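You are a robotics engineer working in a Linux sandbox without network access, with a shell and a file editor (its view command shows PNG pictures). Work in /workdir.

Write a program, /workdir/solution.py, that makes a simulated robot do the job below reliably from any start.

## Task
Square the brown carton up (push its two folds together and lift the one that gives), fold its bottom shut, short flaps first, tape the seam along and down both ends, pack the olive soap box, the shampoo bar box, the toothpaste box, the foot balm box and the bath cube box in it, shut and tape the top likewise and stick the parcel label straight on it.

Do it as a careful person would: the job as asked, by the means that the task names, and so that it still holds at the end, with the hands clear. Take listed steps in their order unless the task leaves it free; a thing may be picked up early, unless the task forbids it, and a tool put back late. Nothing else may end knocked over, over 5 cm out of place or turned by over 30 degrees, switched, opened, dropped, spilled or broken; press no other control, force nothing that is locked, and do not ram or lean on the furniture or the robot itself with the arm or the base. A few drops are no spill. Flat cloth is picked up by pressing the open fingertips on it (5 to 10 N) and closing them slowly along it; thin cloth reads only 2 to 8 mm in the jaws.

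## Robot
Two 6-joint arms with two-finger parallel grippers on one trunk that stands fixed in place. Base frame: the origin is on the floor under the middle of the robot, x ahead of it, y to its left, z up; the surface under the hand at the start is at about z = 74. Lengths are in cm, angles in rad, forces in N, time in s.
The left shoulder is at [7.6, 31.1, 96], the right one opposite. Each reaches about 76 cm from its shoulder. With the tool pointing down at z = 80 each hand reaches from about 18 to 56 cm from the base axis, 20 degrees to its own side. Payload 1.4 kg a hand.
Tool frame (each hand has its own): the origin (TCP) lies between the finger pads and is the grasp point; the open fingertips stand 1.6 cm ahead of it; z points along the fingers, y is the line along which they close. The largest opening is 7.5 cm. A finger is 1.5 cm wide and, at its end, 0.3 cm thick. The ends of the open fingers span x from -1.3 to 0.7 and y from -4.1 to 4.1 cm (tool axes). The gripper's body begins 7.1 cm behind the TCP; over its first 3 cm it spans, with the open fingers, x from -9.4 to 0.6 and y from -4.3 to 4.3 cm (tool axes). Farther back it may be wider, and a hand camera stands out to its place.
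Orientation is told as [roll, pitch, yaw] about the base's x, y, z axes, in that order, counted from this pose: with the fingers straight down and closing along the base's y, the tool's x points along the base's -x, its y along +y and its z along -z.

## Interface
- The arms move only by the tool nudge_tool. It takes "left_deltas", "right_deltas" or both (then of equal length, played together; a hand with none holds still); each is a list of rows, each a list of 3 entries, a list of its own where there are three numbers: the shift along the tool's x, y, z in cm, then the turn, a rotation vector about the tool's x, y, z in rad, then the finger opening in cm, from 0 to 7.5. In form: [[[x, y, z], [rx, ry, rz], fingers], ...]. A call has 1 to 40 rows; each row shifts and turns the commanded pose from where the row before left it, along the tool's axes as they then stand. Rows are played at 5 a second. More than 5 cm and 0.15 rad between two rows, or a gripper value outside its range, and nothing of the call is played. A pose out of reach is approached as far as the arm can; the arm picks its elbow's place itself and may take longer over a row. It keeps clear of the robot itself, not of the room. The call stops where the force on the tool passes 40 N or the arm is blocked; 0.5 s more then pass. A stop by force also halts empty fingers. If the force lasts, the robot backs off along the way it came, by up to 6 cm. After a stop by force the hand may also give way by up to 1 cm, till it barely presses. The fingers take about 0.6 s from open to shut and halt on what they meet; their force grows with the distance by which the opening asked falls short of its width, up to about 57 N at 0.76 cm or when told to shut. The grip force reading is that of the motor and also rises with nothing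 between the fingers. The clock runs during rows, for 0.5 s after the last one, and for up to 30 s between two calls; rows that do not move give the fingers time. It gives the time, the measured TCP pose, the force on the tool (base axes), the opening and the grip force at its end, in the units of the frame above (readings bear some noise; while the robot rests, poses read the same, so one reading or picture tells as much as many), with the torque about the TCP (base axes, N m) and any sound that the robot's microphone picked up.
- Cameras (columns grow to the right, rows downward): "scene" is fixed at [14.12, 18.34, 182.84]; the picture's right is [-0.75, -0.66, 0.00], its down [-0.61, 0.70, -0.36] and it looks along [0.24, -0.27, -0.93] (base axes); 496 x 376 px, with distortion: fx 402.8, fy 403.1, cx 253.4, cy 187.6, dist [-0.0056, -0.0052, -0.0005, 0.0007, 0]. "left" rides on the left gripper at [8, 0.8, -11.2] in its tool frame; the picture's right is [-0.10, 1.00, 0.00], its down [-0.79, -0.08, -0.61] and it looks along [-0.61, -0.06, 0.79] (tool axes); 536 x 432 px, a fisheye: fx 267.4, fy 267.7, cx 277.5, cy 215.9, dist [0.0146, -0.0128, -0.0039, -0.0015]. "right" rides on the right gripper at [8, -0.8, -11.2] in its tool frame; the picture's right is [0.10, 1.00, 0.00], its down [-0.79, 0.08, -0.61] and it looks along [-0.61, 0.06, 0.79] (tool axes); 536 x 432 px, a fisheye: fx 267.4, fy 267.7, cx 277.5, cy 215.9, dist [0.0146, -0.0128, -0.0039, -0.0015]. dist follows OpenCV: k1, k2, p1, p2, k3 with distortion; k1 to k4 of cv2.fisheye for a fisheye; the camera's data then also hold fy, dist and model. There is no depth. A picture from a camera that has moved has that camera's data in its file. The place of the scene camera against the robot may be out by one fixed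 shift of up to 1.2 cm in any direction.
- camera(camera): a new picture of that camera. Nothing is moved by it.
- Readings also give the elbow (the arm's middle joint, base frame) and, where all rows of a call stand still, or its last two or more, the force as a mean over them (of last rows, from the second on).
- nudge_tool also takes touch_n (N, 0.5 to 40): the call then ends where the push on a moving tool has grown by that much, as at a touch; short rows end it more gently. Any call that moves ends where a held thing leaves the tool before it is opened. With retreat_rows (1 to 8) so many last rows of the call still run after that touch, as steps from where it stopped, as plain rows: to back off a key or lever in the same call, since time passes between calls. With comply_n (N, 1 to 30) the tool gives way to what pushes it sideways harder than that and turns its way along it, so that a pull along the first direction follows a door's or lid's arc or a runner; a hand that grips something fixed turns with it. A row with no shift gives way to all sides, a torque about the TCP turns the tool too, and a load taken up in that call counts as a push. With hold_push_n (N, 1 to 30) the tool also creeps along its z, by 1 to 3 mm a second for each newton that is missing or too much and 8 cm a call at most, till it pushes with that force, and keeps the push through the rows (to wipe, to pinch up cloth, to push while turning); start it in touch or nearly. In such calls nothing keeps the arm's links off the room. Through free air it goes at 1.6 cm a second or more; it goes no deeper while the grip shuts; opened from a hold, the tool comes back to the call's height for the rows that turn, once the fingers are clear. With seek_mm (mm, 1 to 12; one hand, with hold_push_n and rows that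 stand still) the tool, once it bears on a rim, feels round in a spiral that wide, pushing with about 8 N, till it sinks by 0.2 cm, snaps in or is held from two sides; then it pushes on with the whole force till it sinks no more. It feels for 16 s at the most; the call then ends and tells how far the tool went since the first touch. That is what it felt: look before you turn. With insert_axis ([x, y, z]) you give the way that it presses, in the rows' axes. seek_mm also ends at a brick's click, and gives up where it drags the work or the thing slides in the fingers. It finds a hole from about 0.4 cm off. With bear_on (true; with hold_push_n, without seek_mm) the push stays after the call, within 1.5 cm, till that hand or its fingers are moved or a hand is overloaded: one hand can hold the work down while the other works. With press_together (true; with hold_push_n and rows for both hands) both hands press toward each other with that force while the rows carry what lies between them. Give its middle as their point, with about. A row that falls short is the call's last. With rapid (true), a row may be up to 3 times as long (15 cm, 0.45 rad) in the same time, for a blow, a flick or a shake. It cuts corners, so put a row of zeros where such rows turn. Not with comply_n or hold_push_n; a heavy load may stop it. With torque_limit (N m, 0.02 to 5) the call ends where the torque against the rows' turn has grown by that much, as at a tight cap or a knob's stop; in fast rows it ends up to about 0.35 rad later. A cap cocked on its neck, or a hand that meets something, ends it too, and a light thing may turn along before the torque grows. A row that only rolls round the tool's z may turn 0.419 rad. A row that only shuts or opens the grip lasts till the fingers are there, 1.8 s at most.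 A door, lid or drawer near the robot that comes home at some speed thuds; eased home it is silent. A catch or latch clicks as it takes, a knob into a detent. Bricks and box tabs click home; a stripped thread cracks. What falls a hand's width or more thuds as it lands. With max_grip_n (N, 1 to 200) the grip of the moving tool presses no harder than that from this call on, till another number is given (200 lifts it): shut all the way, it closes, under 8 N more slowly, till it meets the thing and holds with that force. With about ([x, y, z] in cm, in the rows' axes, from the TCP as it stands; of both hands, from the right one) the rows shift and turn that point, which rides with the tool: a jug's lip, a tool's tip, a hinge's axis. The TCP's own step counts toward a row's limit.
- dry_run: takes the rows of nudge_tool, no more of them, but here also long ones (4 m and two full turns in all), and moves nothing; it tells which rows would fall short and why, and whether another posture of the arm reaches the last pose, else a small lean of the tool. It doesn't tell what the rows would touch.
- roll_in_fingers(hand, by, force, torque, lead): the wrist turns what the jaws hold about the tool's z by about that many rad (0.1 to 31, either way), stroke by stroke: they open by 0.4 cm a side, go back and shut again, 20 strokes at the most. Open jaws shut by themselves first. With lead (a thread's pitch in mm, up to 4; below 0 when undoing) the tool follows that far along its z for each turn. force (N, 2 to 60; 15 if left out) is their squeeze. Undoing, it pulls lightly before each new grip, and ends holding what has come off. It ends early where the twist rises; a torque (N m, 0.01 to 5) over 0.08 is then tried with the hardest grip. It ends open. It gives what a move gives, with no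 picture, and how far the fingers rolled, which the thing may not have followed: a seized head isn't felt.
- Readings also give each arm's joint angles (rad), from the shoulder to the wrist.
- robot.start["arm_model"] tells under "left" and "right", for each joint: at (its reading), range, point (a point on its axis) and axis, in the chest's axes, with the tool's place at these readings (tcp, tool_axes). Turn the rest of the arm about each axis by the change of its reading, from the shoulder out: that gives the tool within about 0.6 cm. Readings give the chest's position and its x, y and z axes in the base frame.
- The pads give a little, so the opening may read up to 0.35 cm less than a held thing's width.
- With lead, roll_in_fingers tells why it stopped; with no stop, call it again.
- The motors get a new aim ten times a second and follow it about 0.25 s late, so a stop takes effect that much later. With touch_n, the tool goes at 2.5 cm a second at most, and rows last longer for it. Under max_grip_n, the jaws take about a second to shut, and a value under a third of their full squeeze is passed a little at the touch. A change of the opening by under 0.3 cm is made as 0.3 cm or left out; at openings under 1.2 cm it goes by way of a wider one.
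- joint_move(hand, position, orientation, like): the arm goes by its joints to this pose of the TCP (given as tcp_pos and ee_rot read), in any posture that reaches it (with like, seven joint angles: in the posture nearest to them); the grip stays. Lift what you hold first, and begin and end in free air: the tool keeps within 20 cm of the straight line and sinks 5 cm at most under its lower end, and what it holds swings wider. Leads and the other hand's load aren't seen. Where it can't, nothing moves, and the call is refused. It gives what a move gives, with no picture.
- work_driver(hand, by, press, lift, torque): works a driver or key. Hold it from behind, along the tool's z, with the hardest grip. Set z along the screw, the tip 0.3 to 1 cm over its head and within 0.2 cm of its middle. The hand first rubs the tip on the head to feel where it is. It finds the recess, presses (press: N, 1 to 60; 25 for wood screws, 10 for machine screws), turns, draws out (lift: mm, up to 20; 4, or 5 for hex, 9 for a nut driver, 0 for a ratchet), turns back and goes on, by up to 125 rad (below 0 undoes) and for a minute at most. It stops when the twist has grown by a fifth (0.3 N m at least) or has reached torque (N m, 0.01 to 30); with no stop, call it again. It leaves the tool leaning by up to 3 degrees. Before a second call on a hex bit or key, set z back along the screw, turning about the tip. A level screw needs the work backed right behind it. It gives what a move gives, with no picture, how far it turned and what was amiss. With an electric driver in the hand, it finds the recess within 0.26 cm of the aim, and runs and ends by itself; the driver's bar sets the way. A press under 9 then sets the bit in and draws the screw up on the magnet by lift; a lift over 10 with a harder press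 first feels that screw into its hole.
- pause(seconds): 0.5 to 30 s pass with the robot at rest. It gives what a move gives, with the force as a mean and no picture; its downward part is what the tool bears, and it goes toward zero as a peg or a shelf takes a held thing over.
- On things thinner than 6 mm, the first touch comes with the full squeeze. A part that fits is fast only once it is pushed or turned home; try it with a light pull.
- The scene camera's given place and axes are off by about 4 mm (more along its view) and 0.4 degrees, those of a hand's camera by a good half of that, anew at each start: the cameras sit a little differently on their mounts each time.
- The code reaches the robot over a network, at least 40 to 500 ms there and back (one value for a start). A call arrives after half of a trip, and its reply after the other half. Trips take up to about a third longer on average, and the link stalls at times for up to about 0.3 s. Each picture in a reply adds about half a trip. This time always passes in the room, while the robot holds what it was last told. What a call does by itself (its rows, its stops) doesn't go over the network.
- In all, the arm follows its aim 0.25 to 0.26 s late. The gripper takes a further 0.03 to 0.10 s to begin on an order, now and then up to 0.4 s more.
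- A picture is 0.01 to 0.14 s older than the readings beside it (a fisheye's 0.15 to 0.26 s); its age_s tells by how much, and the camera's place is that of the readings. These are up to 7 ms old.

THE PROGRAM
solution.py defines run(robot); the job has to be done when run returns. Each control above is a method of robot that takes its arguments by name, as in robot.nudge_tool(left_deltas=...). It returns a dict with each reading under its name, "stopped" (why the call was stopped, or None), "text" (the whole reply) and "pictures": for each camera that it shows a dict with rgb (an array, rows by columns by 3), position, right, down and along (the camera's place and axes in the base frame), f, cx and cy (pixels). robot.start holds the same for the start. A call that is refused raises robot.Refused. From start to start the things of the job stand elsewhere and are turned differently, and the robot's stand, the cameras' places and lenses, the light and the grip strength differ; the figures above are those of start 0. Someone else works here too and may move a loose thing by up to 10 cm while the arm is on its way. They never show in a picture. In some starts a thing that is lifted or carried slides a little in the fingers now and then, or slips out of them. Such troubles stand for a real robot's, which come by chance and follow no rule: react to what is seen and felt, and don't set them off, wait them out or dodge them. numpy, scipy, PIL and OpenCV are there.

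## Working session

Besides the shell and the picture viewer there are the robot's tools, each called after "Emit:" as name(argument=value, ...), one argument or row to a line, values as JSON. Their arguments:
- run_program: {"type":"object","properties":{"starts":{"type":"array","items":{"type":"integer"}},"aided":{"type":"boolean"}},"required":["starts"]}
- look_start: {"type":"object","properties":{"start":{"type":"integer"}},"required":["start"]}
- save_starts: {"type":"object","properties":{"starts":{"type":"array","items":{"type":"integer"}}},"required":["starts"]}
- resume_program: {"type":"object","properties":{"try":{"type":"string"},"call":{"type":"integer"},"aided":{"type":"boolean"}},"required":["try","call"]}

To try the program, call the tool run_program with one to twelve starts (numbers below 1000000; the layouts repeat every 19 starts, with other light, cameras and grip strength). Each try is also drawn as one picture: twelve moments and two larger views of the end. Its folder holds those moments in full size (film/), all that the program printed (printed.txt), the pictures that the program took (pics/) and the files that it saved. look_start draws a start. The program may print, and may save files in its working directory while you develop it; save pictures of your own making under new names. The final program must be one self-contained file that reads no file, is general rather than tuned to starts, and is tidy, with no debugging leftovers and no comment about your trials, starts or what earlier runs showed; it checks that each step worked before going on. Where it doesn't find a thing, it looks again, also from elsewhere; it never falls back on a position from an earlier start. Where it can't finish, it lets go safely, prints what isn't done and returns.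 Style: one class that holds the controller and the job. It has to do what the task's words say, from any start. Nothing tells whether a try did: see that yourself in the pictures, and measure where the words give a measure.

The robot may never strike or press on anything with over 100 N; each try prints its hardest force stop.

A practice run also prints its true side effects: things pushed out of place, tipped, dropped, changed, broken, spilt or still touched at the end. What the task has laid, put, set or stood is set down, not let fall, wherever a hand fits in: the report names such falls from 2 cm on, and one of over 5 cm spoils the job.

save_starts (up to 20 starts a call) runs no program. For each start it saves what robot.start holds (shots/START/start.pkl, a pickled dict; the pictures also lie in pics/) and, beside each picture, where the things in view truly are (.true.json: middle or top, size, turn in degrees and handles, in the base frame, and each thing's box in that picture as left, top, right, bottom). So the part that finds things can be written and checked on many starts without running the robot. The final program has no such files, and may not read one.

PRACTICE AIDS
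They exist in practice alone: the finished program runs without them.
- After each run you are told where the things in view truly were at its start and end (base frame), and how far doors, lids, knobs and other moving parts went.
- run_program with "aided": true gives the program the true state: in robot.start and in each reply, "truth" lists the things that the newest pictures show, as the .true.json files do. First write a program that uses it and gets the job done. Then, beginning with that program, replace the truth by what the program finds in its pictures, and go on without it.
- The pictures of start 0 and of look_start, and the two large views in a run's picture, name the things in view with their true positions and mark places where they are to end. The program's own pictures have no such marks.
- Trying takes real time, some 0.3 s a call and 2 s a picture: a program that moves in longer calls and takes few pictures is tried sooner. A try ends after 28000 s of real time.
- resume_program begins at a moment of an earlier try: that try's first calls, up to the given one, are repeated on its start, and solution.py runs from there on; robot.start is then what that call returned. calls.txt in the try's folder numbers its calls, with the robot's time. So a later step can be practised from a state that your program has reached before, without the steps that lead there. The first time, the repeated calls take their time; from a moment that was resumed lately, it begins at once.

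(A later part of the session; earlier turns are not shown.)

Emit:
run_program(
  starts=[380,381,382,383,384,385,386,387,388,389,390,395],
  aided=true,
)

```text
start 380: the program ran to its end; ended at 1343 s after 539 calls; force stops 0; side effects: none; picture: runs/111_start380/film.png
truly, at the start (base frame, cm): brown carton middle [43.1, -16.4, 74.2], turned -109.0 degrees; olive soap box middle [33.4, 25.3, 75.5], turned 24.0 degrees; brown carton inside top [38.8, -14.9, 82.3], turned -109.0 degrees; shampoo bar box middle [60.9, 8.6, 75.5], turned 154.0 degrees; toothpaste box middle [61.5, 20.3, 75.5], turned -130.0 degrees; foot balm box middle [49.1, 17.6, 75.8], turned 49.0 degrees; bath cube box middle [47.0, 30.0, 75.6], turned -52.0 degrees; parcel label middle [63.9, -34.3, 81.5], turned -98.0 degrees; brown carton front bottom flap middle [34.4, -13.4, 74.2], turned to 0.0 degrees (shut 90.0, open 0.0); brown carton left bottom flap middle [35.9, -10.2, 74.8], turned to 0.0 degrees (shut 90.0, open 0.0); brown carton left wall middle [44.2, -13.0, 74.8], turned to 2.0 degrees (shut 90.0, open 0.0); brown carton back bottom flap middle [29.3, -28.6, 75.1], turned to 0.0 degrees (shut 90.0, open 0.0); brown carton back wall middle [37.9, -31.5, 75.1], turned to 178.0 degrees (shut 90.0, open 0.0); brown carton right bottom flap middle [28.5, -32.0, 74.5], turned to -0.0 degrees (shut 90.0, open 0.0); brown carton left top flap middle [52.5, -15.9, 74.8], turned to 0.0 degrees (shut 90.0, open 0.0); brown carton front top flap middle [51.7, -19.3, 74.2], turned to 0.0 degrees (shut 90.0, open 0.0)
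truly, at the end (base frame, cm): brown carton middle [43.3, 0.2, 79.2], turned -33.0 degrees; parcel label middle [40.9, -3.7, 84.5], turned -123.0 degrees
truly, parts that move: brown carton front bottom flap turns from 90 (shut) to 0 (open) degrees: 0 at the start, -3.9 to 90.7 on the way, 90 at the end; brown carton left bottom flap turns from 90 (shut) to 0 (open) degrees: 0 at the start, -0.4 to 161.1 on the way, 90 at the end; brown carton left wall turns from 90 (shut) to 0 (open) degrees: 2 at the start, 2 to 134.9 on the way, 90.6 at the end; brown carton back bottom flap turns from 90 (shut) to 0 (open) degrees: 0 at the start, -5.2 to 90.7 on the way, 90 at the end; brown carton back wall turns from 90 (shut) to 0 (open) degrees: 178 at the start, 45.1 to 178 on the way, 89.4 at the end; brown carton right bottom flap turns from 90 (shut) to 0 (open) degrees: -0 at the start, -0 to 161.4 on the way, 89.7 at the end; brown carton left top flap turns from 90 (shut) to 0 (open) degrees: 0 at the start, -1.1 to 160.9 on the way, 97.8 at the end; brown carton front top flap turns from 90 (shut) to 0 (open) degrees: 0 at the start, -0.7 to 91.2 on the way, 90.3 at the end
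done

start 381: the program ran to its end; ended at 1432 s after 566 calls; force stops 0; side effects: none; picture: runs/111_start381/film.png
truly, at the start (base frame, cm): brown carton middle [27.8, -8.3, 74.2], turned -92.0 degrees; olive soap box middle [52.7, 16.8, 75.5], turned -159.0 degrees; brown carton inside top [23.3, -8.2, 82.3], turned -92.0 degrees; shampoo bar box middle [22.2, 17.4, 75.5], turned -127.0 degrees; toothpaste box middle [42.9, 14.0, 75.5], turned 101.0 degrees; foot balm box middle [53.2, -6.2, 75.8], turned -11.0 degrees; bath cube box middle [49.7, 33.6, 75.6], turned -122.0 degrees; parcel label middle [58.7, -36.7, 81.5], turned -84.0 degrees; brown carton left wall middle [27.9, -4.8, 74.8], turned to 2.0 degrees (shut 90.0, open 0.0); brown carton front top flap middle [36.9, -8.6, 74.2], turned to 0.0 degrees (shut 90.0, open 0.0); brown carton left top flap middle [36.6, -5.1, 74.8], turned to 0.0 degrees (shut 90.0, open 0.0); brown carton back wall middle [27.4, -24.3, 75.1], turned to 178.0 degrees (shut 90.0, open 0.0); brown carton back top flap middle [36.5, -24.6, 75.1], turned to 0.0 degrees (shut 90.0, open 0.0); brown carton left bottom flap middle [19.1, -4.6, 74.8], turned to 0.0 degrees (shut 90.0, open 0.0); brown carton front bottom flap middle [18.7, -8.1, 74.2], turned to 0.0 degrees (shut 90.0, open 0.0); brown carton back bottom flap middle [18.2, -24.1, 75.1], turned to 0.0 degrees (shut 90.0, open 0.0)
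truly, at the end (base frame, cm): brown carton middle [44.1, 0.0, 79.2], turned -35.0 degrees; parcel label middle [41.2, -4.2, 84.5], turned -126.0 degrees; blue tape gun middle [35.3, -44.6, 76.9], turned 20.0 degrees
truly, parts that move: brown carton left wall turns from 90 (shut) to 0 (open) degrees: 2 at the start, 2 to 133.5 on the way, 89.8 at the end; brown carton front top flap turns from 90 (shut) to 0 (open) degrees: 0 at the start, -0.4 to 90.8 on the way, 90.3 at the end; brown carton left top flap turns from 90 (shut) to 0 (open) degrees: 0 at the start, -1.2 to 161.8 on the way, 98.3 at the end; brown carton back wall turns from 90 (shut) to 0 (open) degrees: 178 at the start, 46.5 to 178 on the way, 90.2 at the end; brown carton back top flap turns from 90 (shut) to 0 (open) degrees: 0 at the start, -7.6 to 90.3 on the way, 90.2 at the end; brown carton left bottom flap turns from 90 (shut) to 0 (open) degrees: 0 at the start, -0.3 to 162.4 on the way, 90 at the end; brown carton front bottom flap turns from 90 (shut) to 0 (open) degrees: 0 at the start, -4.2 to 90.8 on the way, 90.1 at the end; brown carton back bottom flap turns from 90 (shut) to 0 (open) degrees: 0 at the start, -5.1 to 90.8 on the way, 90 at the end
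done

start 382: the program ran to its end; ended at 1486 s after 541 calls; force stops 0; side effects: none; picture: runs/111_start382/film.png
truly, at the start (base frame, cm): brown carton middle [44.0, 3.0, 74.2], turned -90.0 degrees; olive soap box middle [35.2, 26.6, 75.5], turned -101.0 degrees; brown carton inside top [39.5, 3.0, 82.3], turned -90.0 degrees; shampoo bar box middle [44.3, 42.5, 75.5], turned -156.0 degrees; toothpaste box middle [50.1, 30.3, 75.5], turned -177.0 degrees; foot balm box middle [47.8, 18.9, 75.8], turned -34.0 degrees; bath cube box middle [61.0, 40.5, 75.6], turned 54.0 degrees; parcel label middle [66.0, -25.0, 81.5], turned -90.0 degrees; brown carton front bottom flap middle [34.9, 3.0, 74.2], turned to 0.0 degrees (shut 90.0, open 0.0); brown carton left bottom flap middle [35.3, 6.5, 74.8], turned to 0.0 degrees (shut 90.0, open 0.0); brown carton back bottom flap middle [34.9, -13.0, 75.1], turned to 0.0 degrees (shut 90.0, open 0.0); brown carton left wall middle [44.0, 6.5, 74.8], turned to 2.0 degrees (shut 90.0, open 0.0); brown carton back wall middle [44.0, -13.0, 75.1], turned to 178.0 degrees (shut 90.0, open 0.0); brown carton front top flap middle [53.1, 3.0, 74.2], turned to 0.0 degrees (shut 90.0, open 0.0); brown carton left top flap middle [52.7, 6.5, 74.8], turned to 0.0 degrees (shut 90.0, open 0.0); brown carton back top flap middle [53.1, -13.0, 75.1], turned to 0.0 degrees (shut 90.0, open 0.0)
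truly, at the end (base frame, cm): brown carton middle [44.0, -0.1, 79.2], turned -34.0 degrees; parcel label middle [40.7, -4.5, 84.5], turned -124.0 degrees
truly, parts that move: brown carton front bottom flap turns from 90 (shut) to 0 (open) degrees: 0 at the start, -5.1 to 90.7 on the way, 90 at the end; brown carton left bottom flap turns from 90 (shut) to 0 (open) degrees: 0 at the start, -0.2 to 162.1 on the way, 89.9 at the end; brown carton back bottom flap turns from 90 (shut) to 0 (open) degrees: 0 at the start, -5.1 to 90.6 on the way, 90 at the end; brown carton left wall turns from 90 (shut) to 0 (open) degrees: 2 at the start, 2 to 134.2 on the way, 88.5 at the end; brown carton back wall turns from 90 (shut) to 0 (open) degrees: 178 at the start, 45.8 to 178 on the way, 91.5 at the end; brown carton front top flap turns from 90 (shut) to 0 (open) degrees: 0 at the start, 0 to 90.6 on the way, 90.3 at the end; brown carton left top flap turns from 90 (shut) to 0 (open) degrees: 0 at the start, -1.5 to 161.8 on the way, 98.4 at the end; brown carton back top flap turns from 90 (shut) to 0 (open) degrees: 0 at the start, -7.9 to 90.4 on the way, 90.2 at the end
done

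start 383: the program ran to its end; ended at 1595 s after 548 calls; force stops 0; side effects: none; picture: runs/111_start383/film.png
truly, at the start (base frame, cm): brown carton middle [28.8, -5.6, 74.2], turned -66.0 degrees; olive soap box middle [28.3, 23.9, 75.5], turned -98.0 degrees; brown carton inside top [24.8, -7.4, 82.3], turned -66.0 degrees; shampoo bar box middle [32.6, 46.3, 75.5], turned -104.0 degrees; toothpaste box middle [53.8, 0.1, 75.5], turned 0.0 degrees; foot balm box middle [49.9, 40.3, 75.8], turned 21.0 degrees; bath cube box middle [48.4, 17.4, 75.6], turned -114.0 degrees; parcel label middle [59.5, -30.9, 81.5], turned -114.0 degrees; brown carton left wall middle [27.4, -2.4, 74.8], turned to 2.0 degrees (shut 90.0, open 0.0); brown carton left bottom flap middle [19.4, -6.0, 74.8], turned to 0.0 degrees (shut 90.0, open 0.0); brown carton front bottom flap middle [20.5, -9.3, 74.2], turned to 0.0 degrees (shut 90.0, open 0.0); brown carton left top flap middle [35.4, 1.1, 74.8], turned to 0.0 degrees (shut 90.0, open 0.0); brown carton front top flap middle [37.2, -1.9, 74.2], turned to 0.0 degrees (shut 90.0, open 0.0); brown carton back wall middle [35.3, -20.2, 75.1], turned to 178.0 degrees (shut 90.0, open 0.0); brown carton back bottom flap middle [27.0, -23.9, 75.1], turned to 0.0 degrees (shut 90.0, open 0.0); brown carton back top flap middle [43.7, -16.5, 75.1], turned to 0.0 degrees (shut 90.0, open 0.0)
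truly, at the end (base frame, cm): brown carton middle [44.1, -0.2, 79.2], turned -34.0 degrees; parcel label middle [41.6, -4.6, 84.5], turned -125.0 degrees; blue tape gun middle [35.7, -49.3, 76.9], turned 22.0 degrees
truly, parts that move: brown carton left wall turns from 90 (shut) to 0 (open) degrees: 2 at the start, 2 to 134 on the way, 90.1 at the end; brown carton left bottom flap turns from 90 (shut) to 0 (open) degrees: 0 at the start, 0 to 160.6 on the way, 90 at the end; brown carton front bottom flap turns from 90 (shut) to 0 (open) degrees: 0 at the start, -3.6 to 90.8 on the way, 90 at the end; brown carton left top flap turns from 90 (shut) to 0 (open) degrees: 0 at the start, -0.3 to 162.6 on the way, 98.9 at the end; brown carton front top flap turns from 90 (shut) to 0 (open) degrees: 0 at the start, -0.5 to 90.9 on the way, 90.3 at the end; brown carton back wall turns from 90 (shut) to 0 (open) degrees: 178 at the start, 46 to 178 on the way, 89.9 at the end; brown carton back bottom flap turns from 90 (shut) to 0 (open) degrees: 0 at the start, -5.6 to 90.8 on the way, 90 at the end; brown carton back top flap turns from 90 (shut) to 0 (open) degrees: 0 at the start, -7.9 to 90.3 on the way, 90.2 at the end
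trouble p3 304 the olive soap box is not in the fingers
done

start 384: the program ran to its end; ended at 1338 s after 543 calls; force stops 0; side effects: none; picture: runs/111_start384/film.png
truly, at the start (base frame, cm): brown carton middle [34.8, -8.5, 74.2], turned -82.0 degrees; olive soap box middle [30.2, 10.1, 75.5], turned 96.0 degrees; brown carton inside top [30.4, -9.2, 82.3], turned -82.0 degrees; shampoo bar box middle [34.7, 20.8, 75.5], turned -177.0 degrees; toothpaste box middle [57.1, 4.9, 75.5], turned -29.0 degrees; foot balm box middle [36.3, 31.1, 75.8], turned 107.0 degrees; bath cube box middle [63.8, 17.7, 75.6], turned -143.0 degrees; parcel label middle [61.6, -34.8, 81.5], turned -91.0 degrees; brown carton left wall middle [34.3, -5.1, 74.8], turned to 2.0 degrees (shut 90.0, open 0.0); brown carton left bottom flap middle [25.7, -6.3, 74.8], turned to 0.0 degrees (shut 90.0, open 0.0); brown carton front bottom flap middle [25.8, -9.9, 74.2], turned to 0.0 degrees (shut 90.0, open 0.0); brown carton back wall middle [37.2, -24.3, 75.1], turned to 178.0 degrees (shut 90.0, open 0.0); brown carton back bottom flap middle [28.1, -25.7, 75.1], turned to 0.0 degrees (shut 90.0, open 0.0); brown carton left top flap middle [43.0, -3.8, 74.8], turned to 0.0 degrees (shut 90.0, open 0.0); brown carton front top flap middle [43.9, -7.2, 74.2], turned to 0.0 degrees (shut 90.0, open 0.0); brown carton back top flap middle [46.2, -23.0, 75.1], turned to 0.0 degrees (shut 90.0, open 0.0)
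truly, at the end (base frame, cm): brown carton middle [44.1, -0.6, 79.2], turned -35.0 degrees; parcel label middle [42.3, -4.7, 84.5], turned -124.0 degrees
truly, parts that move: brown carton left wall turns from 90 (shut) to 0 (open) degrees: 2 at the start, 2 to 133.8 on the way, 87.6 at the end; brown carton left bottom flap turns from 90 (shut) to 0 (open) degrees: 0 at the start, -0.5 to 161.5 on the way, 89.9 at the end; brown carton front bottom flap turns from 90 (shut) to 0 (open) degrees: 0 at the start, -8.3 to 90.7 on the way, 90 at the end; brown carton back wall turns from 90 (shut) to 0 (open) degrees: 178 at the start, 46.2 to 178 on the way, 92.4 at the end; brown carton back bottom flap turns from 90 (shut) to 0 (open) degrees: 0 at the start, -5.9 to 90.7 on the way, 90 at the end; brown carton left top flap turns from 90 (shut) to 0 (open) degrees: 0 at the start, -0.6 to 162.7 on the way, 98.9 at the end; brown carton front top flap turns from 90 (shut) to 0 (open) degrees: 0 at the start, -0.6 to 90.5 on the way, 90.3 at the end; brown carton back top flap turns from 90 (shut) to 0 (open) degrees: 0 at the start, -6 to 90.3 on the way, 90.2 at the end
trouble p4 341 the bath cube box has been moved
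done

start 385: the program ran to its end; ended at 1882 s after 680 calls; force stops 0; side effects: none; picture: runs/111_start385/film.png
truly, at the start (base frame, cm): brown carton middle [44.0, -12.0, 74.2], turned -90.0 degrees; olive soap box middle [44.8, 6.3, 75.5], turned -65.0 degrees; brown carton inside top [39.5, -12.0, 82.3], turned -90.0 degrees; shampoo bar box middle [37.7, 28.2, 75.5], turned -122.0 degrees; toothpaste box middle [54.5, 16.3, 75.5], turned 179.0 degrees; foot balm box middle [66.4, 9.1, 75.8], turned 12.0 degrees; bath cube box middle [59.9, 25.6, 75.6], turned 12.0 degrees; parcel label middle [72.4, -41.0, 81.5], turned -62.0 degrees; brown carton front bottom flap middle [34.9, -12.0, 74.2], turned to 0.0 degrees (shut 90.0, open 0.0); brown carton back bottom flap middle [34.9, -28.0, 75.1], turned to 0.0 degrees (shut 90.0, open 0.0); brown carton left bottom flap middle [35.3, -8.5, 74.8], turned to 0.0 degrees (shut 90.0, open 0.0); brown carton back wall middle [44.0, -28.0, 75.1], turned to 178.0 degrees (shut 90.0, open 0.0); brown carton left wall middle [44.0, -8.5, 74.8], turned to 2.0 degrees (shut 90.0, open 0.0); brown carton front top flap middle [53.1, -12.0, 74.2], turned to 0.0 degrees (shut 90.0, open 0.0); brown carton left top flap middle [52.7, -8.5, 74.8], turned to 0.0 degrees (shut 90.0, open 0.0); brown carton back top flap middle [53.1, -28.0, 75.1], turned to 0.0 degrees (shut 90.0, open 0.0)
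truly, at the end (base frame, cm): brown carton middle [44.8, -0.3, 79.2], turned -36.0 degrees; parcel label middle [41.8, -4.8, 84.5], turned 54.0 degrees
truly, parts that move: brown carton front bottom flap turns from 90 (shut) to 0 (open) degrees: 0 at the start, -4.1 to 90.9 on the way, 90 at the end; brown carton back bottom flap turns from 90 (shut) to 0 (open) degrees: 0 at the start, -5.5 to 90.9 on the way, 90 at the end; brown carton left bottom flap turns from 90 (shut) to 0 (open) degrees: 0 at the start, 0 to 161.8 on the way, 90 at the end; brown carton back wall turns from 90 (shut) to 0 (open) degrees: 178 at the start, 46.6 to 178 on the way, 90 at the end; brown carton left wall turns from 90 (shut) to 0 (open) degrees: 2 at the start, 2 to 133.4 on the way, 90 at the end; brown carton front top flap turns from 90 (shut) to 0 (open) degrees: 0 at the start, -0.1 to 91 on the way, 90.3 at the end; brown carton left top flap turns from 90 (shut) to 0 (open) degrees: 0 at the start, -0.5 to 160.3 on the way, 97.5 at the end; brown carton back top flap turns from 90 (shut) to 0 (open) degrees: 0 at the start, -6.8 to 90.3 on the way, 90.2 at the end
trouble room 87 the foot balm box has slipped out of the fingers
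trouble tape1 257 the tape does not lie along the seam and down both ends
trouble p5 481 the toothpaste box has slipped out of the fingers
done

start 386: the program ran to its end; ended at 1169 s after 330 calls; force stops 0; side effects: none; picture: runs/111_start386/film.png
truly, at the start (base frame, cm): brown carton middle [47.4, -10.2, 74.2], turned -113.0 degrees; olive soap box middle [32.1, 18.6, 75.5], turned 82.0 degrees; brown carton inside top [43.3, -8.5, 82.3], turned -113.0 degrees; shampoo bar box middle [45.4, 20.6, 75.5], turned -57.0 degrees; toothpaste box middle [60.6, 16.3, 75.5], turned 8.0 degrees; foot balm box middle [68.0, -8.0, 75.8], turned 33.0 degrees; bath cube box middle [45.4, 34.0, 75.6], turned 52.0 degrees; parcel label middle [72.0, -36.4, 81.5], turned -106.0 degrees; blue tape gun middle [44.6, -49.2, 76.9], turned 7.0 degrees; brown carton right bottom flap middle [31.8, -24.8, 74.5], turned to -0.0 degrees (shut 90.0, open 0.0); brown carton right wall middle [39.9, -28.2, 74.5], turned to 2.0 degrees (shut 90.0, open 0.0); brown carton back bottom flap middle [32.8, -21.4, 75.1], turned to 0.0 degrees (shut 90.0, open 0.0); brown carton back wall middle [41.2, -24.9, 75.1], turned to 178.0 degrees (shut 90.0, open 0.0); brown carton back top flap middle [49.7, -28.5, 75.1], turned to 0.0 degrees (shut 90.0, open 0.0)
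truly, at the end (base frame, cm): olive soap box middle [37.3, 44.5, 75.5], turned -155.0 degrees; brown carton inside top [39.4, -7.4, 91.6], turned -34.0 degrees; shampoo bar box middle [45.4, 20.6, 75.5], turned -57.0 degrees; toothpaste box middle [59.7, 27.1, 75.5], turned -3.0 degrees; foot balm box middle [49.3, 46.9, 75.8], turned 111.0 degrees; bath cube box middle [45.4, 34.0, 75.6], turned 52.0 degrees; parcel label middle [72.1, -36.5, 81.5], turned -106.0 degrees; brown carton right wall middle [48.9, -13.9, 87.1], turned to 90.7 degrees (shut 90.0, open 0.0); brown carton right bottom flap middle [45.6, -11.7, 91.3], turned to 97.3 degrees (shut 90.0, open 0.0); brown carton right top flap middle [48.9, -13.9, 78.4], turned to 0.3 degrees (shut 90.0, open 0.0); brown carton back wall middle [43.8, -0.5, 87.1], turned to 89.3 degrees (shut 90.0, open 0.0); brown carton back bottom flap middle [42.0, -3.1, 94.7], turned to 51.5 degrees (shut 90.0, open 0.0); brown carton front bottom flap middle [36.6, -11.5, 94.7], turned to 51.6 degrees (shut 90.0, open 0.0); brown carton back top flap middle [43.8, -0.5, 78.0], turned to 0.4 degrees (shut 90.0, open 0.0); brown carton front top flap middle [34.8, -14.0, 78.0], turned to 1.8 degrees (shut 90.0, open 0.0); brown carton left bottom flap middle [33.0, -2.9, 91.3], turned to 97.5 degrees (shut 90.0, open 0.0)
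truly, parts that move: brown carton right bottom flap turns from 90 (shut) to 0 (open) degrees: -0 at the start, -0.4 to 160.3 on the way, 97.3 at the end; brown carton right wall turns from 90 (shut) to 0 (open) degrees: 2 at the start, 2 to 133.8 on the way, 90.7 at the end; brown carton back bottom flap turns from 90 (shut) to 0 (open) degrees: 0 at the start, -5.6 to 90.6 on the way, 51.5 at the end; brown carton back wall turns from 90 (shut) to 0 (open) degrees: 178 at the start, 46.2 to 178 on the way, 89.3 at the end; brown carton back top flap turns from 90 (shut) to 0 (open) degrees: 0 at the start, -1.3 to 0.9 on the way, 0.4 at the end; brown carton left bottom flap turns from 90 (shut) to 0 (open) degrees: 0 at the start, -0.1 to 160.8 on the way, 97.5 at the end; brown carton front bottom flap turns from 90 (shut) to 0 (open) degrees: 0 at the start, -8.1 to 90.6 on the way, 51.6 at the end; brown carton left wall turns from 90 (shut) to 0 (open) degrees: 2 at the start, 2 to 133.8 on the way, 90.7 at the end
trouble room 59 the gun has slipped out of the fingers
trouble tape1 204 the gun has slipped out of the fingers
trouble tape1 234 the gun is not to be seen
trouble tape1 266 the gun is not to be seen
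trouble tape1 298 the gun is not to be seen
trouble tape1 330 the gun is not to be seen
gave up tape1

start 387: the program ran to its end; ended at 1279 s after 409 calls; force stops 0; side effects: none; picture: runs/111_start387/film.png
truly, at the start (base frame, cm): brown carton middle [34.0, -2.0, 74.2], turned -90.0 degrees; olive soap box middle [21.1, 14.8, 75.5], turned 146.0 degrees; brown carton inside top [29.5, -2.0, 82.3], turned -90.0 degrees; shampoo bar box middle [34.6, 37.7, 75.5], turned 32.0 degrees; toothpaste box middle [46.9, 18.1, 75.5], turned 171.0 degrees; foot balm box middle [52.9, 4.9, 75.8], turned 54.0 degrees; bath cube box middle [50.2, 37.0, 75.6], turned -21.0 degrees; parcel label middle [56.0, -30.0, 81.5], turned -90.0 degrees; brown carton left bottom flap middle [25.3, 1.5, 74.8], turned to 0.0 degrees (shut 90.0, open 0.0); brown carton front bottom flap middle [24.9, -2.0, 74.2], turned to 0.0 degrees (shut 90.0, open 0.0); brown carton left wall middle [34.0, 1.5, 74.8], turned to 2.0 degrees (shut 90.0, open 0.0); brown carton back bottom flap middle [24.9, -18.0, 75.1], turned to 0.0 degrees (shut 90.0, open 0.0); brown carton back wall middle [34.0, -18.0, 75.1], turned to 178.0 degrees (shut 90.0, open 0.0); brown carton left top flap middle [42.7, 1.5, 74.8], turned to 0.0 degrees (shut 90.0, open 0.0); brown carton front top flap middle [43.1, -2.0, 74.2], turned to 0.0 degrees (shut 90.0, open 0.0); brown carton back top flap middle [43.1, -18.0, 75.1], turned to 0.0 degrees (shut 90.0, open 0.0)
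truly, at the end (base frame, cm): brown carton middle [45.0, 5.7, 79.2], turned -41.0 degrees; olive soap box middle [32.7, 49.9, 75.5], turned -142.0 degrees; brown carton inside top [39.6, -0.4, 74.8], turned -41.0 degrees; shampoo bar box middle [47.7, -3.0, 76.7], turned 47.0 degrees; toothpaste box middle [47.0, 22.2, 75.5], turned 169.0 degrees; foot balm box middle [46.5, 49.5, 75.8], turned 115.0 degrees; bath cube box middle [50.2, 37.0, 75.6], turned -21.0 degrees; parcel label middle [56.0, -30.0, 81.5], turned -90.0 degrees; blue tape gun middle [35.9, -47.2, 76.9], turned 14.0 degrees
truly, parts that move: brown carton left bottom flap turns from 90 (shut) to 0 (open) degrees: 0 at the start, -0.6 to 161.8 on the way, 97.1 at the end; brown carton front bottom flap turns from 90 (shut) to 0 (open) degrees: 0 at the start, -3.9 to 90.8 on the way, 90.7 at the end; brown carton left wall turns from 90 (shut) to 0 (open) degrees: 2 at the start, 2 to 134 on the way, 90 at the end; brown carton back bottom flap turns from 90 (shut) to 0 (open) degrees: 0 at the start, -6.4 to 90.8 on the way, 90.7 at the end; brown carton back wall turns from 90 (shut) to 0 (open) degrees: 178 at the start, 46 to 178 on the way, 90 at the end; brown carton left top flap turns from 90 (shut) to 0 (open) degrees: 0 at the start, -0.1 to 0 on the way, -0.1 at the end; brown carton front top flap turns from 90 (shut) to 0 (open) degrees: 0 at the start, -0.4 to 1.3 on the way, 1.1 at the end; brown carton back top flap turns from 90 (shut) to 0 (open) degrees: 0 at the start, -7 to 1.2 on the way, -1.4 at the end
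trouble room 84 the foot balm box is not in the fingers
trouble p2 317 the carton has been moved
trouble p2 340 the carton has been moved
trouble p2 363 the carton has been moved
trouble p2 386 the carton has been moved
trouble p2 409 the carton has been moved
gave up p2

start 388: the program ran to its end; ended at 1566 s after 559 calls; force stops 0; side effects: none; picture: runs/111_start388/film.png
truly, at the start (base frame, cm): brown carton middle [29.3, -10.4, 74.2], turned -76.0 degrees; olive soap box middle [48.3, 12.2, 75.5], turned 81.0 degrees; brown carton inside top [25.0, -11.5, 82.3], turned -76.0 degrees; shampoo bar box middle [36.2, 12.4, 75.5], turned 173.0 degrees; toothpaste box middle [26.3, 24.8, 75.5], turned 5.0 degrees; foot balm box middle [52.6, -15.8, 75.8], turned 30.0 degrees; bath cube box middle [49.3, 26.1, 75.6], turned 54.0 degrees; parcel label middle [64.8, -35.9, 81.5], turned -63.0 degrees; brown carton left top flap middle [37.0, -4.9, 74.8], turned to 0.0 degrees (shut 90.0, open 0.0); blue tape gun middle [35.3, -45.3, 76.9], turned -2.0 degrees; brown carton left wall middle [28.5, -7.0, 74.8], turned to 2.0 degrees (shut 90.0, open 0.0); brown carton front top flap middle [38.2, -8.2, 74.2], turned to 0.0 degrees (shut 90.0, open 0.0); brown carton left bottom flap middle [20.0, -9.1, 74.8], turned to 0.0 degrees (shut 90.0, open 0.0); brown carton back bottom flap middle [24.3, -28.1, 75.1], turned to 0.0 degrees (shut 90.0, open 0.0); brown carton front bottom flap middle [20.5, -12.6, 74.2], turned to 0.0 degrees (shut 90.0, open 0.0); brown carton back wall middle [33.2, -25.9, 75.1], turned to 178.0 degrees (shut 90.0, open 0.0)
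truly, at the end (base frame, cm): brown carton middle [45.1, -0.3, 79.2], turned -35.0 degrees; parcel label middle [41.9, -4.8, 84.5], turned 56.0 degrees
truly, parts that move: brown carton left top flap turns from 90 (shut) to 0 (open) degrees: 0 at the start, -1.5 to 162.1 on the way, 98.6 at the end; brown carton left wall turns from 90 (shut) to 0 (open) degrees: 2 at the start, 2 to 134.9 on the way, 89.5 at the end; brown carton front top flap turns from 90 (shut) to 0 (open) degrees: 0 at the start, -0.9 to 90.9 on the way, 90.3 at the end; brown carton left bottom flap turns from 90 (shut) to 0 (open) degrees: 0 at the start, -0.6 to 162.1 on the way, 90 at the end; brown carton back bottom flap turns from 90 (shut) to 0 (open) degrees: 0 at the start, -4.9 to 90.9 on the way, 90 at the end; brown carton front bottom flap turns from 90 (shut) to 0 (open) degrees: 0 at the start, -4.2 to 90.8 on the way, 90 at the end; brown carton back wall turns from 90 (shut) to 0 (open) degrees: 178 at the start, 45.1 to 178 on the way, 90.5 at the end; brown carton back top flap turns from 90 (shut) to 0 (open) degrees: 0 at the start, -6 to 90.3 on the way, 90.2 at the end
done

start 389: the program ran to its end; ended at 1748 s after 597 calls; force stops 0; side effects: none; picture: runs/111_start389/film.png
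truly, at the start (base frame, cm): brown carton middle [43.5, -4.0, 74.2], turned -92.0 degrees; olive soap box middle [64.8, 28.6, 75.5], turned 84.0 degrees; brown carton inside top [39.1, -3.8, 82.3], turned -92.0 degrees; shampoo bar box middle [45.2, 16.5, 75.5], turned 61.0 degrees; toothpaste box middle [48.1, 35.6, 75.5], turned -96.0 degrees; foot balm box middle [54.1, 23.3, 75.8], turned -109.0 degrees; bath cube box middle [32.2, 35.6, 75.6], turned 62.0 degrees; parcel label middle [69.4, -31.8, 81.5], turned -66.0 degrees; brown carton left bottom flap middle [34.9, -0.2, 74.8], turned to 0.0 degrees (shut 90.0, open 0.0); brown carton front bottom flap middle [34.4, -3.7, 74.2], turned to 0.0 degrees (shut 90.0, open 0.0); brown carton left wall middle [43.7, -0.5, 74.8], turned to 2.0 degrees (shut 90.0, open 0.0); brown carton back bottom flap middle [33.8, -19.7, 75.1], turned to 0.0 degrees (shut 90.0, open 0.0); brown carton back wall middle [42.9, -20.0, 75.1], turned to 178.0 degrees (shut 90.0, open 0.0); brown carton left top flap middle [52.4, -0.8, 74.8], turned to 0.0 degrees (shut 90.0, open 0.0); brown carton front top flap middle [52.6, -4.3, 74.2], turned to 0.0 degrees (shut 90.0, open 0.0); brown carton back top flap middle [52.1, -20.3, 75.1], turned to 0.0 degrees (shut 90.0, open 0.0)
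truly, at the end (base frame, cm): brown carton middle [44.0, -0.3, 79.2], turned -34.0 degrees; parcel label middle [42.1, -4.1, 84.5], turned -124.0 degrees
truly, parts that move: brown carton left bottom flap turns from 90 (shut) to 0 (open) degrees: 0 at the start, -0.1 to 162 on the way, 89.9 at the end; brown carton front bottom flap turns from 90 (shut) to 0 (open) degrees: 0 at the start, -4.5 to 90.8 on the way, 90 at the end; brown carton left wall turns from 90 (shut) to 0 (open) degrees: 2 at the start, 2 to 133.4 on the way, 90 at the end; brown carton back bottom flap turns from 90 (shut) to 0 (open) degrees: 0 at the start, -4.3 to 90.8 on the way, 90 at the end; brown carton back wall turns from 90 (shut) to 0 (open) degrees: 178 at the start, 46.6 to 178 on the way, 90 at the end; brown carton left top flap turns from 90 (shut) to 0 (open) degrees: 0 at the start, -1.1 to 162.2 on the way, 98.7 at the end; brown carton front top flap turns from 90 (shut) to 0 (open) degrees: 0 at the start, -0.3 to 91.1 on the way, 90.3 at the end; brown carton back top flap turns from 90 (shut) to 0 (open) degrees: 0 at the start, -7.8 to 90.3 on the way, 90.2 at the end
trouble room 86 the olive soap box has slipped out of the fingers
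trouble p3 322 the olive soap box has slipped out of the fingers
trouble p5 387 the toothpaste box has slipped out of the fingers
trouble p5 405 the toothpaste box has slipped out of the fingers
done

start 390: the program ran to its end; ended at 1572 s after 562 calls; force stops 0; side effects: none; picture: runs/111_start390/film.png
truly, at the start (base frame, cm): brown carton middle [49.0, -12.0, 74.2], turned -90.0 degrees; olive soap box middle [67.0, -5.3, 75.5], turned 80.0 degrees; brown carton inside top [44.5, -12.0, 82.3], turned -90.0 degrees; shampoo bar box middle [41.2, 14.7, 75.5], turned -173.0 degrees; toothpaste box middle [39.0, 27.4, 75.5], turned -172.0 degrees; foot balm box middle [71.0, 13.0, 75.8], turned 151.0 degrees; bath cube box middle [59.7, 20.7, 75.6], turned 161.0 degrees; parcel label middle [71.0, -40.0, 81.5], turned -90.0 degrees; brown carton front bottom flap middle [39.9, -12.0, 74.2], turned to 0.0 degrees (shut 90.0, open 0.0); brown carton left bottom flap middle [40.3, -8.5, 74.8], turned to 0.0 degrees (shut 90.0, open 0.0); brown carton back bottom flap middle [39.9, -28.0, 75.1], turned to 0.0 degrees (shut 90.0, open 0.0); brown carton left wall middle [49.0, -8.5, 74.8], turned to 2.0 degrees (shut 90.0, open 0.0); brown carton back wall middle [49.0, -28.0, 75.1], turned to 178.0 degrees (shut 90.0, open 0.0); brown carton left top flap middle [57.7, -8.5, 74.8], turned to 0.0 degrees (shut 90.0, open 0.0); brown carton front top flap middle [58.1, -12.0, 74.2], turned to 0.0 degrees (shut 90.0, open 0.0); brown carton back top flap middle [58.1, -28.0, 75.1], turned to 0.0 degrees (shut 90.0, open 0.0)
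truly, at the end (base frame, cm): brown carton middle [44.2, -0.3, 79.2], turned -34.0 degrees; parcel label middle [42.5, -4.1, 84.5], turned -124.0 degrees
truly, parts that move: brown carton front bottom flap turns from 90 (shut) to 0 (open) degrees: 0 at the start, -4.1 to 90.6 on the way, 90 at the end; brown carton left bottom flap turns from 90 (shut) to 0 (open) degrees: 0 at the start, 0 to 161.3 on the way, 89.9 at the end; brown carton back bottom flap turns from 90 (shut) to 0 (open) degrees: 0 at the start, -6.4 to 90.6 on the way, 90 at the end; brown carton left wall turns from 90 (shut) to 0 (open) degrees: 2 at the start, 2 to 132.6 on the way, 88 at the end; brown carton back wall turns from 90 (shut) to 0 (open) degrees: 178 at the start, 47.4 to 178 on the way, 92 at the end; brown carton left top flap turns from 90 (shut) to 0 (open) degrees: 0 at the start, -1.5 to 161.8 on the way, 98.3 at the end; brown carton front top flap turns from 90 (shut) to 0 (open) degrees: 0 at the start, -0.4 to 90.6 on the way, 90.3 at the end; brown carton back top flap turns from 90 (shut) to 0 (open) degrees: 0 at the start, -6 to 90.3 on the way, 90.2 at the end
done

start 395: the program ran to its end; ended at 1388 s after 427 calls; force stops 0; side effects: none; picture: runs/111_start395/film.png
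truly, at the start (base frame, cm): brown carton middle [24.6, -18.1, 74.2], turned -129.0 degrees; olive soap box middle [62.6, -17.4, 75.5], turned -175.0 degrees; brown carton inside top [21.1, -15.3, 82.3], turned -129.0 degrees; shampoo bar box middle [39.0, 9.3, 75.5], turned 115.0 degrees; toothpaste box middle [49.9, 3.3, 75.5], turned -65.0 degrees; foot balm box middle [69.1, -4.3, 75.8], turned -19.0 degrees; bath cube box middle [42.8, -8.5, 75.6], turned 92.0 degrees; parcel label middle [28.3, -47.1, 81.5], turned -149.0 degrees; brown carton left top flap middle [33.6, -20.8, 74.8], turned to 0.0 degrees (shut 90.0, open 0.0); brown carton front top flap middle [31.7, -23.8, 74.2], turned to 0.0 degrees (shut 90.0, open 0.0); brown carton left wall middle [26.8, -15.3, 74.8], turned to 2.0 degrees (shut 90.0, open 0.0); brown carton back top flap middle [21.7, -36.2, 75.1], turned to 0.0 degrees (shut 90.0, open 0.0); brown carton back wall middle [14.6, -30.5, 75.1], turned to 178.0 degrees (shut 90.0, open 0.0); brown carton left bottom flap middle [20.0, -9.8, 74.8], turned to 0.0 degrees (shut 90.0, open 0.0); brown carton front bottom flap middle [17.5, -12.3, 74.2], turned to 0.0 degrees (shut 90.0, open 0.0); label feeder middle [29.7, -49.4, 77.7], turned -149.0 degrees
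truly, at the end (base frame, cm): brown carton middle [44.6, 6.1, 79.2], turned -42.0 degrees; olive soap box middle [66.1, -0.4, 75.5], turned 153.0 degrees; brown carton inside top [39.1, 0.0, 74.8], turned -42.0 degrees; shampoo bar box middle [47.3, -2.6, 76.3], turned -133.0 degrees; toothpaste box middle [59.8, 26.9, 75.5], turned -34.0 degrees; foot balm box middle [42.1, -7.5, 76.6], turned -43.0 degrees; bath cube box middle [57.2, 19.1, 75.6], turned 167.0 degrees; parcel label middle [28.3, -47.1, 81.5], turned -149.0 degrees; blue tape gun middle [5.5, -58.8, 76.9], turned -47.0 degrees; label feeder middle [29.7, -49.4, 77.7], turned -149.0 degrees
truly, parts that move: brown carton left top flap turns from 90 (shut) to 0 (open) degrees: 0 at the start, -0.7 to 0 on the way, -0.6 at the end; brown carton front top flap turns from 90 (shut) to 0 (open) degrees: 0 at the start, -0.5 to 1.4 on the way, 1.2 at the end; brown carton left wall turns from 90 (shut) to 0 (open) degrees: 2 at the start, 2 to 131.9 on the way, 88.1 at the end; brown carton back top flap turns from 90 (shut) to 0 (open) degrees: 0 at the start, -5.8 to 1.7 on the way, -1.4 at the end; brown carton back wall turns from 90 (shut) to 0 (open) degrees: 178 at the start, 48.1 to 178 on the way, 91.9 at the end; brown carton left bottom flap turns from 90 (shut) to 0 (open) degrees: 0 at the start, -0.1 to 159.1 on the way, 93.2 at the end; brown carton front bottom flap turns from 90 (shut) to 0 (open) degrees: 0 at the start, -4 to 90.6 on the way, 90.4 at the end; brown carton back bottom flap turns from 90 (shut) to 0 (open) degrees: 0 at the start, -6.2 to 90.7 on the way, 90.4 at the end
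trouble p3 371 there is no way to bring the olive soap box beside the site
trouble p3 385 there is no way to bring the olive soap box beside the site
trouble p3 399 there is no way to bring the olive soap box beside the site
trouble p3 413 there is no way to bring the olive soap box beside the site
trouble p3 427 there is no way to bring the olive soap box beside the site
gave up p3
```

```bash
cd /workdir; sed -n '/^== fold1/,$p' runs/111_start386/log.txt | cut -c1-200 | head -40; grep -B3 -A12 "TROUBLE room 59" runs/111_start386/log.txt | cut -c1-200; ls runs/111_start386/film
```

```text
== fold1 call 194 t=591
   cpu 134
   find[195s] gun 0.70/0.99/(-0.0) (41 -50 21) err (0.1 -0.5 -0.5)
   find[197h] gun 0.00/0.92/(0.4) (41 -50 22) err (-0.2 -0.3 -0.4)
  T200 gun wall=0 ftf=2 ([34.8, -14.1, 87.1], -34.0, 90) 
       r: e=(-0.2 -0.2 -0.0) f=(1.1 0.3 -0.5) g=2.18 
   ** MOVED[202] blue tape gun [41.1, -49.3, 84.5] 22.0 -> [64.8, -49.3, 78.6] 89.0 hand 28
!! TROUBLE tape1 204 the gun has slipped out of the fingers | stopped in row 10 (right hand): the held thing left the tool; the commanded pose is now the measured one | play < play < move < travel
Trouble: the gun has slipped out of the fingers.
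      top 1 (0.59 0.00)
   SEE[208] (39.4 -7.2 87.1) yaw -34 sh 90 fl (107 55 83 52) agree 0.98 sup 0.87 (1.19 1.01 1.08 1.15 1.11 1.17 1.13) | err (-0.0 0.2) yaw -0.4 sh 0.0  [34.8, -14.1, 87.1] | exp (-0.0 0.0) 0 -0
!! TROUBLE tape1 234 the gun is not to be seen | None | locate < look_over < attempt
Trouble: the gun is not to be seen.
      top 1 (0.58 0.00)
   SEE[240] (39.3 -7.2 87.1) yaw -34 sh 90 fl (104 55 92 52) agree 0.98 sup 0.87 (1.19 1.05 1.09 1.15 1.12 1.17 1.13) | err (0.0 0.0) yaw -0.4 sh 0.0   | exp (0.0 -0.0) -0 -0
!! TROUBLE tape1 266 the gun is not to be seen | None | locate < look_over < attempt
Trouble: the gun is not to be seen.
      top 1 (0.58 0.00)
   SEE[272] (39.3 -7.2 87.1) yaw -34 sh 90 fl (108 56 93 52) agree 0.98 sup 0.90 (1.20 1.06 1.09 1.16 1.12 1.18 1.13) | err (0.0 0.0) yaw -0.3 sh 0.0   | exp (0.0 -0.0) -0 0
!! TROUBLE tape1 298 the gun is not to be seen | None | locate < look_over < attempt
Trouble: the gun is not to be seen.
      top 1 (0.57 0.00)
   SEE[304] (39.3 -7.2 87.1) yaw -34 sh 90 fl (99 55 88 52) agree 0.98 sup 0.85 (1.19 0.97 1.08 1.14 1.11 1.17 1.13) | err (0.0 0.0) yaw -0.5 sh 0.0   | exp (0.0 0.0) 0 -0
!! TROUBLE tape1 330 the gun is not to be seen | None | locate < look_over < attempt
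Trouble: the gun is not to be seen.
   find[52h] gun 0.00/0.85/(-0.0) (45 -50 7) err (0.1 -0.3 0.2)
  T55 gun wall=2  ([47.4, -10.2, 74.2], -113.0, 0) 
       r: e=(-0.0 -0.1 0.2) f=(0.9 -0.1 -0.9) g=2.18 
!! TROUBLE room 59 the gun has slipped out of the fingers | stopped in row 1 (right hand): the held thing left the tool; the commanded pose is now the measured one | play < play < move < travel
Trouble: the gun has slipped out of the fingers.
   find[63s] flat 0.82/0.99/(0.0) (44 -18 -113) err (0.2 -0.1 0.4)
   find[64s] gun 0.72/0.97/(-0.0) (44 -51 8) at (44.0 -51.0 8.1)
   find[64s] olive s 0.00/0.82/(-0.0) (32 19 83) err (0.3 0.4 1.0)
   find[64s] shampoo 0.00/0.92/(0.0) (46 21 33) err (0.3 0.5 0.5)
   find[64s] toothpa 0.00/1.00/(0.0) (61 17 8) err (0.3 0.3 -0.1)
   find[64s] foot ba 0.00/0.95/(-0.0) (68 -8 126) err (0.4 -0.0 2.7)
   find[64s] bath cu 0.00/0.91/(-0.0) (46 35 51) err (0.5 0.5 -0.9)
   choose move the tape gun [(-0.0, 'right', (array([ 41.67809295, -49.5184844 ,  22.18010682]), (20, -1, 0)))]
   find[66h] gun 0.00/0.85/(-0.0) (44 -51 9) err (0.1 -0.3 -0.2)
  T69 gun wall=2  ([47.4, -10.2, 74.2], -113.0, 0) 
       r: e=(-0.0 -0.1 0.2) f=(1.0 -0.1 -0.8) g=2.18 
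00_0s.png
01_70s.png
02_128s.png
03_187s.png
04_303s.png
05_395s.png
06_519s.png
07_564s.png
08_656s.png
09_810s.png
10_960s.png
11_1169s.png
```

```bash
cd /workdir && sed -n '/^== turn/,$p' runs/111_start387/log.txt | cut -c1-200 | head -60; grep -h "still" runs/111_*/log.txt | sort | uniq -c | sort -k3 | tail -25
```

```text
== turn call 272 t=766
   cpu 156
      top 1 (0.35 0.00)
   SEE[273] (39.8 -0.4 79.3) yaw -41 sh 90 fl (-1 1 1 -2) agree 0.95 sup 0.79 (1.15) | err (0.2 0.1) yaw -0.2 sh 0.0  [45.0, 5.7, 79.2] | exp (0.0 -0.0) 0 -0
   choose pack the shampoo bar box [(-1.35, 'left', ((0, -40, 0), -8, 0))]
      clear ['0.9 l1 (-7 -5 -6)', '0.9 l1 (-7 -5 -6)', '0.9 l1 (-7 -5 -6)', '1.1 l1 (-7 -5 -6)', '1.9 l0 (-1 4 -4)', '5.1 s0 (0 -4 1)'] tcp (-7.1 2.5 4.1)
   find[277h] shampoo 0.00/0.86/(-0.5) (34 37 124) err (-0.6 -0.4 2.0)
  T279 picked shampoo bar box wall=90 bbf=91 fbf=91 ftf=1 lbf=97 ([45.0, 5.7, 79.2], -41.0, 90) 
       l: e=(-0.1 -0.2 -0.1) f=(-1.2 0.8 2.3) g=5.73 
      still (1.00 1.69)
  T287 set shampoo bar box wall=90 bbf=91 btf=-1 fbf=91 ftf=1 lbf=97 rbf=96 rtf=1 ([45.0, 5.7, 79.2], -41.0, 90) 
       l: e=(0.3 -0.4 0.8) f=(1.2 -0.1 -1.6) g=5.73 
   ** MOVED[288] shampoo bar box [47.2, -3.1, 78.2] 47.0 -> [47.7, -3.0, 76.7] 47.0 hand 4
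      top 1 (0.23 0.00)
   SEE[291] (39.8 -0.4 79.3) yaw -41 sh 90 fl (-1 1 1 -2) agree 0.95 sup 0.79 (1.15) | err (0.2 0.0) yaw -0.2 sh 0.0  [45.0, 5.7, 79.2] | exp (-0.0 0.0) 0 -0
   changed 47.5
  T295 packed wall=0  ([45.0, 5.7, 79.2], -41.0, 90) 
        shampoo  (-7.6 3.2 2.7) yaw 88 tilt 6 [74.9, 78.5]
== p1 call 295 t=834
   cpu 165
      top 1 (0.23 0.00)
   SEE[296] (39.8 -0.4 79.3) yaw -41 sh 90 fl (-1 1 1 -2) agree 0.94 sup 0.79 (1.14) | err (0.2 0.0) yaw -0.2 sh 0.0  [45.0, 5.7, 79.2] | exp (0.0 0.0) -0 -0
   choose pack the foot balm box [(-1.36, 'left', ((1, -40, 0), 0, 0))]
      clear ['0.5 l1 (-1 -5 -6)', '0.5 l1 (-1 -5 -6)', '0.5 l1 (-1 -5 -6)', '0.8 l1 (-1 -5 -6)', '1.7 l1 (-1 -4 -4)', '5.1 s0 (0 3 1)'] tcp (-7.5 -2.7 3.9)
   find[300h] foot ba 0.00/0.94/(-0.9) (47 50 115) err (0.5 0.7 1.3)
  T302 picked foot balm box wall=0  ([45.0, 5.7, 79.2], -41.0, 90) 
       l: e=(-0.3 -0.3 -0.1) f=(0.2 0.2 -0.9) g=5.13 
      still (2.08 6.28)
   find[308s] bath cu 0.54/0.95/(0.0) (51 37 159) err (0.5 0.3 0.1)
   find[308s] toothpa 0.82/1.00/(0.0) (47 22 169) err (0.2 0.1 0.0)
   find[308s] olive s 0.50/0.95/(0.0) (33 50 -142) err (0.3 0.4 -0.2)
   choose move the foot balm box [(-0.31, 'left', ((1, -40, 0), ((47.0, 50.0, 75.5), 0), 180))]
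   laid[312] foot ba (47 50 116) err (0.4 0.4 1.0)
      top 1 (0.24 0.00)
   SEE[314] (39.8 -0.4 79.3) yaw -41 sh 90 fl (-1 1 1 -2) agree 0.95 sup 0.80 (1.15) | err (0.2 0.0) yaw -0.2 sh 0.0  [45.0, 5.7, 79.2] | exp (-0.0 0.0) 0 -0
   changed 0.0
!! TROUBLE p2 317 the carton has been moved | None | approach < pack < pack_box < pack_box
Trouble: the carton has been moved.
      top 1 (0.22 0.00)
      top 1 (0.22 0.00)
   SEE[318] (39.8 -0.4 79.3) yaw -41 sh 90 fl (-1 1 1 -2) agree 0.95 sup 0.79 (1.14 1.12 1.10 1.09 1.09 0.99 0.92) | err (0.2 0.0) yaw -0.2 sh 0.0  [45.0, 5.7, 79.2] | exp (0.0 -0.0) -0 -0
   find[318s] gun 0.00/1.00/(-0.0) (36 -48 14) err (0.0 -0.5 -0.4)
   find[318s] olive s 0.00/0.95/(0.0) (33 50 -142) err (0.3 0.4 -0.2)
   find[318s] toothpa 0.00/1.00/(0.0) (47 22 169) err (0.2 0.1 0.1)
   find[318s] foot ba 0.00/0.97/(-0.0) (47 50 116) err (0.5 0.3 0.9)
   find[318s] bath cu 0.00/0.95/(0.0) (51 37 159) err (0.5 0.3 0.1)
      top 1 (0.23 0.00)
   SEE[319] (39.8 -0.4 79.3) yaw -41 sh 90 fl (-1 1 1 -2) agree 0.94 sup 0.79 (1.14) | err (0.2 0.0) yaw -0.2 sh 0.0  [45.0, 5.7, 79.2] | exp (0.0 -0.0) -0 -0
   choose pack the foot balm box [(-1.36, 'left', ((1, -40, 0), 0, 0))]
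      clear ['0.5 l1 (-1 -5 -6)', '0.5 l1 (-1 -5 -6)', '0.5 l1 (-1 -5 -6)', '0.8 l1 (-1 -5 -6)', '1.7 l1 (-1 -4 -4)', '5.1 s0 (0 3 1)'] tcp (-7.5 -2.7 3.9)
   find[323h] foot ba 0.71/0.93/(-0.9) (47 50 115) err (0.5 0.6 0.2)
  T325 picked foot balm box wall=0  ([45.0, 5.7, 79.2], -41.0, 90) 
       l: e=(-0.3 -0.2 -0.3) f=(-0.7 -0.4 0.9) g=5.13 
      still (1.54 4.12)
   find[331s] bath cu 0.54/0.95/(0.0) (51 37 159) err (0.5 0.3 0.2)
   find[331s] toothpa 0.82/1.00/(0.0) (47 22 169) err (0.2 0.1 0.1)
   find[331s] olive s 0.50/0.94/(0.0) (33 50 -142) err (0.3 0.4 -0.2)
   choose move the foot balm box [(-0.31, 'left', ((1, -40, 0), ((47.0, 50.0, 75.5), 0), 180))]
   laid[335] foot ba (47 50 116) err (0.3 0.5 1.0)
      top 1 (0.23 0.00)
      4       still (1.00 0.51)
      1       still (1.00 0.52)
      3       still (1.00 0.53)
      1       still (1.00 0.55)
      1       still (1.00 0.56)
      4       still (1.00 0.59)
      6       still (1.00 0.60)
      2       still (1.00 0.61)
      3       still (1.00 0.67)
      1       still (1.00 0.70)
      1       still (1.00 0.71)
      1       still (1.00 0.73)
      1       still (1.00 0.75)
      1       still (1.00 0.77)
      1       still (1.00 0.78)
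      1       still (1.00 0.80)
      1       still (1.00 0.84)
      1       still (1.00 1.26)
      1       still (1.00 1.57)
      1       still (1.00 1.69)
      1       still (1.15 3.18)
      1       still (1.23 4.43)
      1       still (1.47 4.12)
      1       still (1.54 4.12)
      1       still (2.08 6.28)
```

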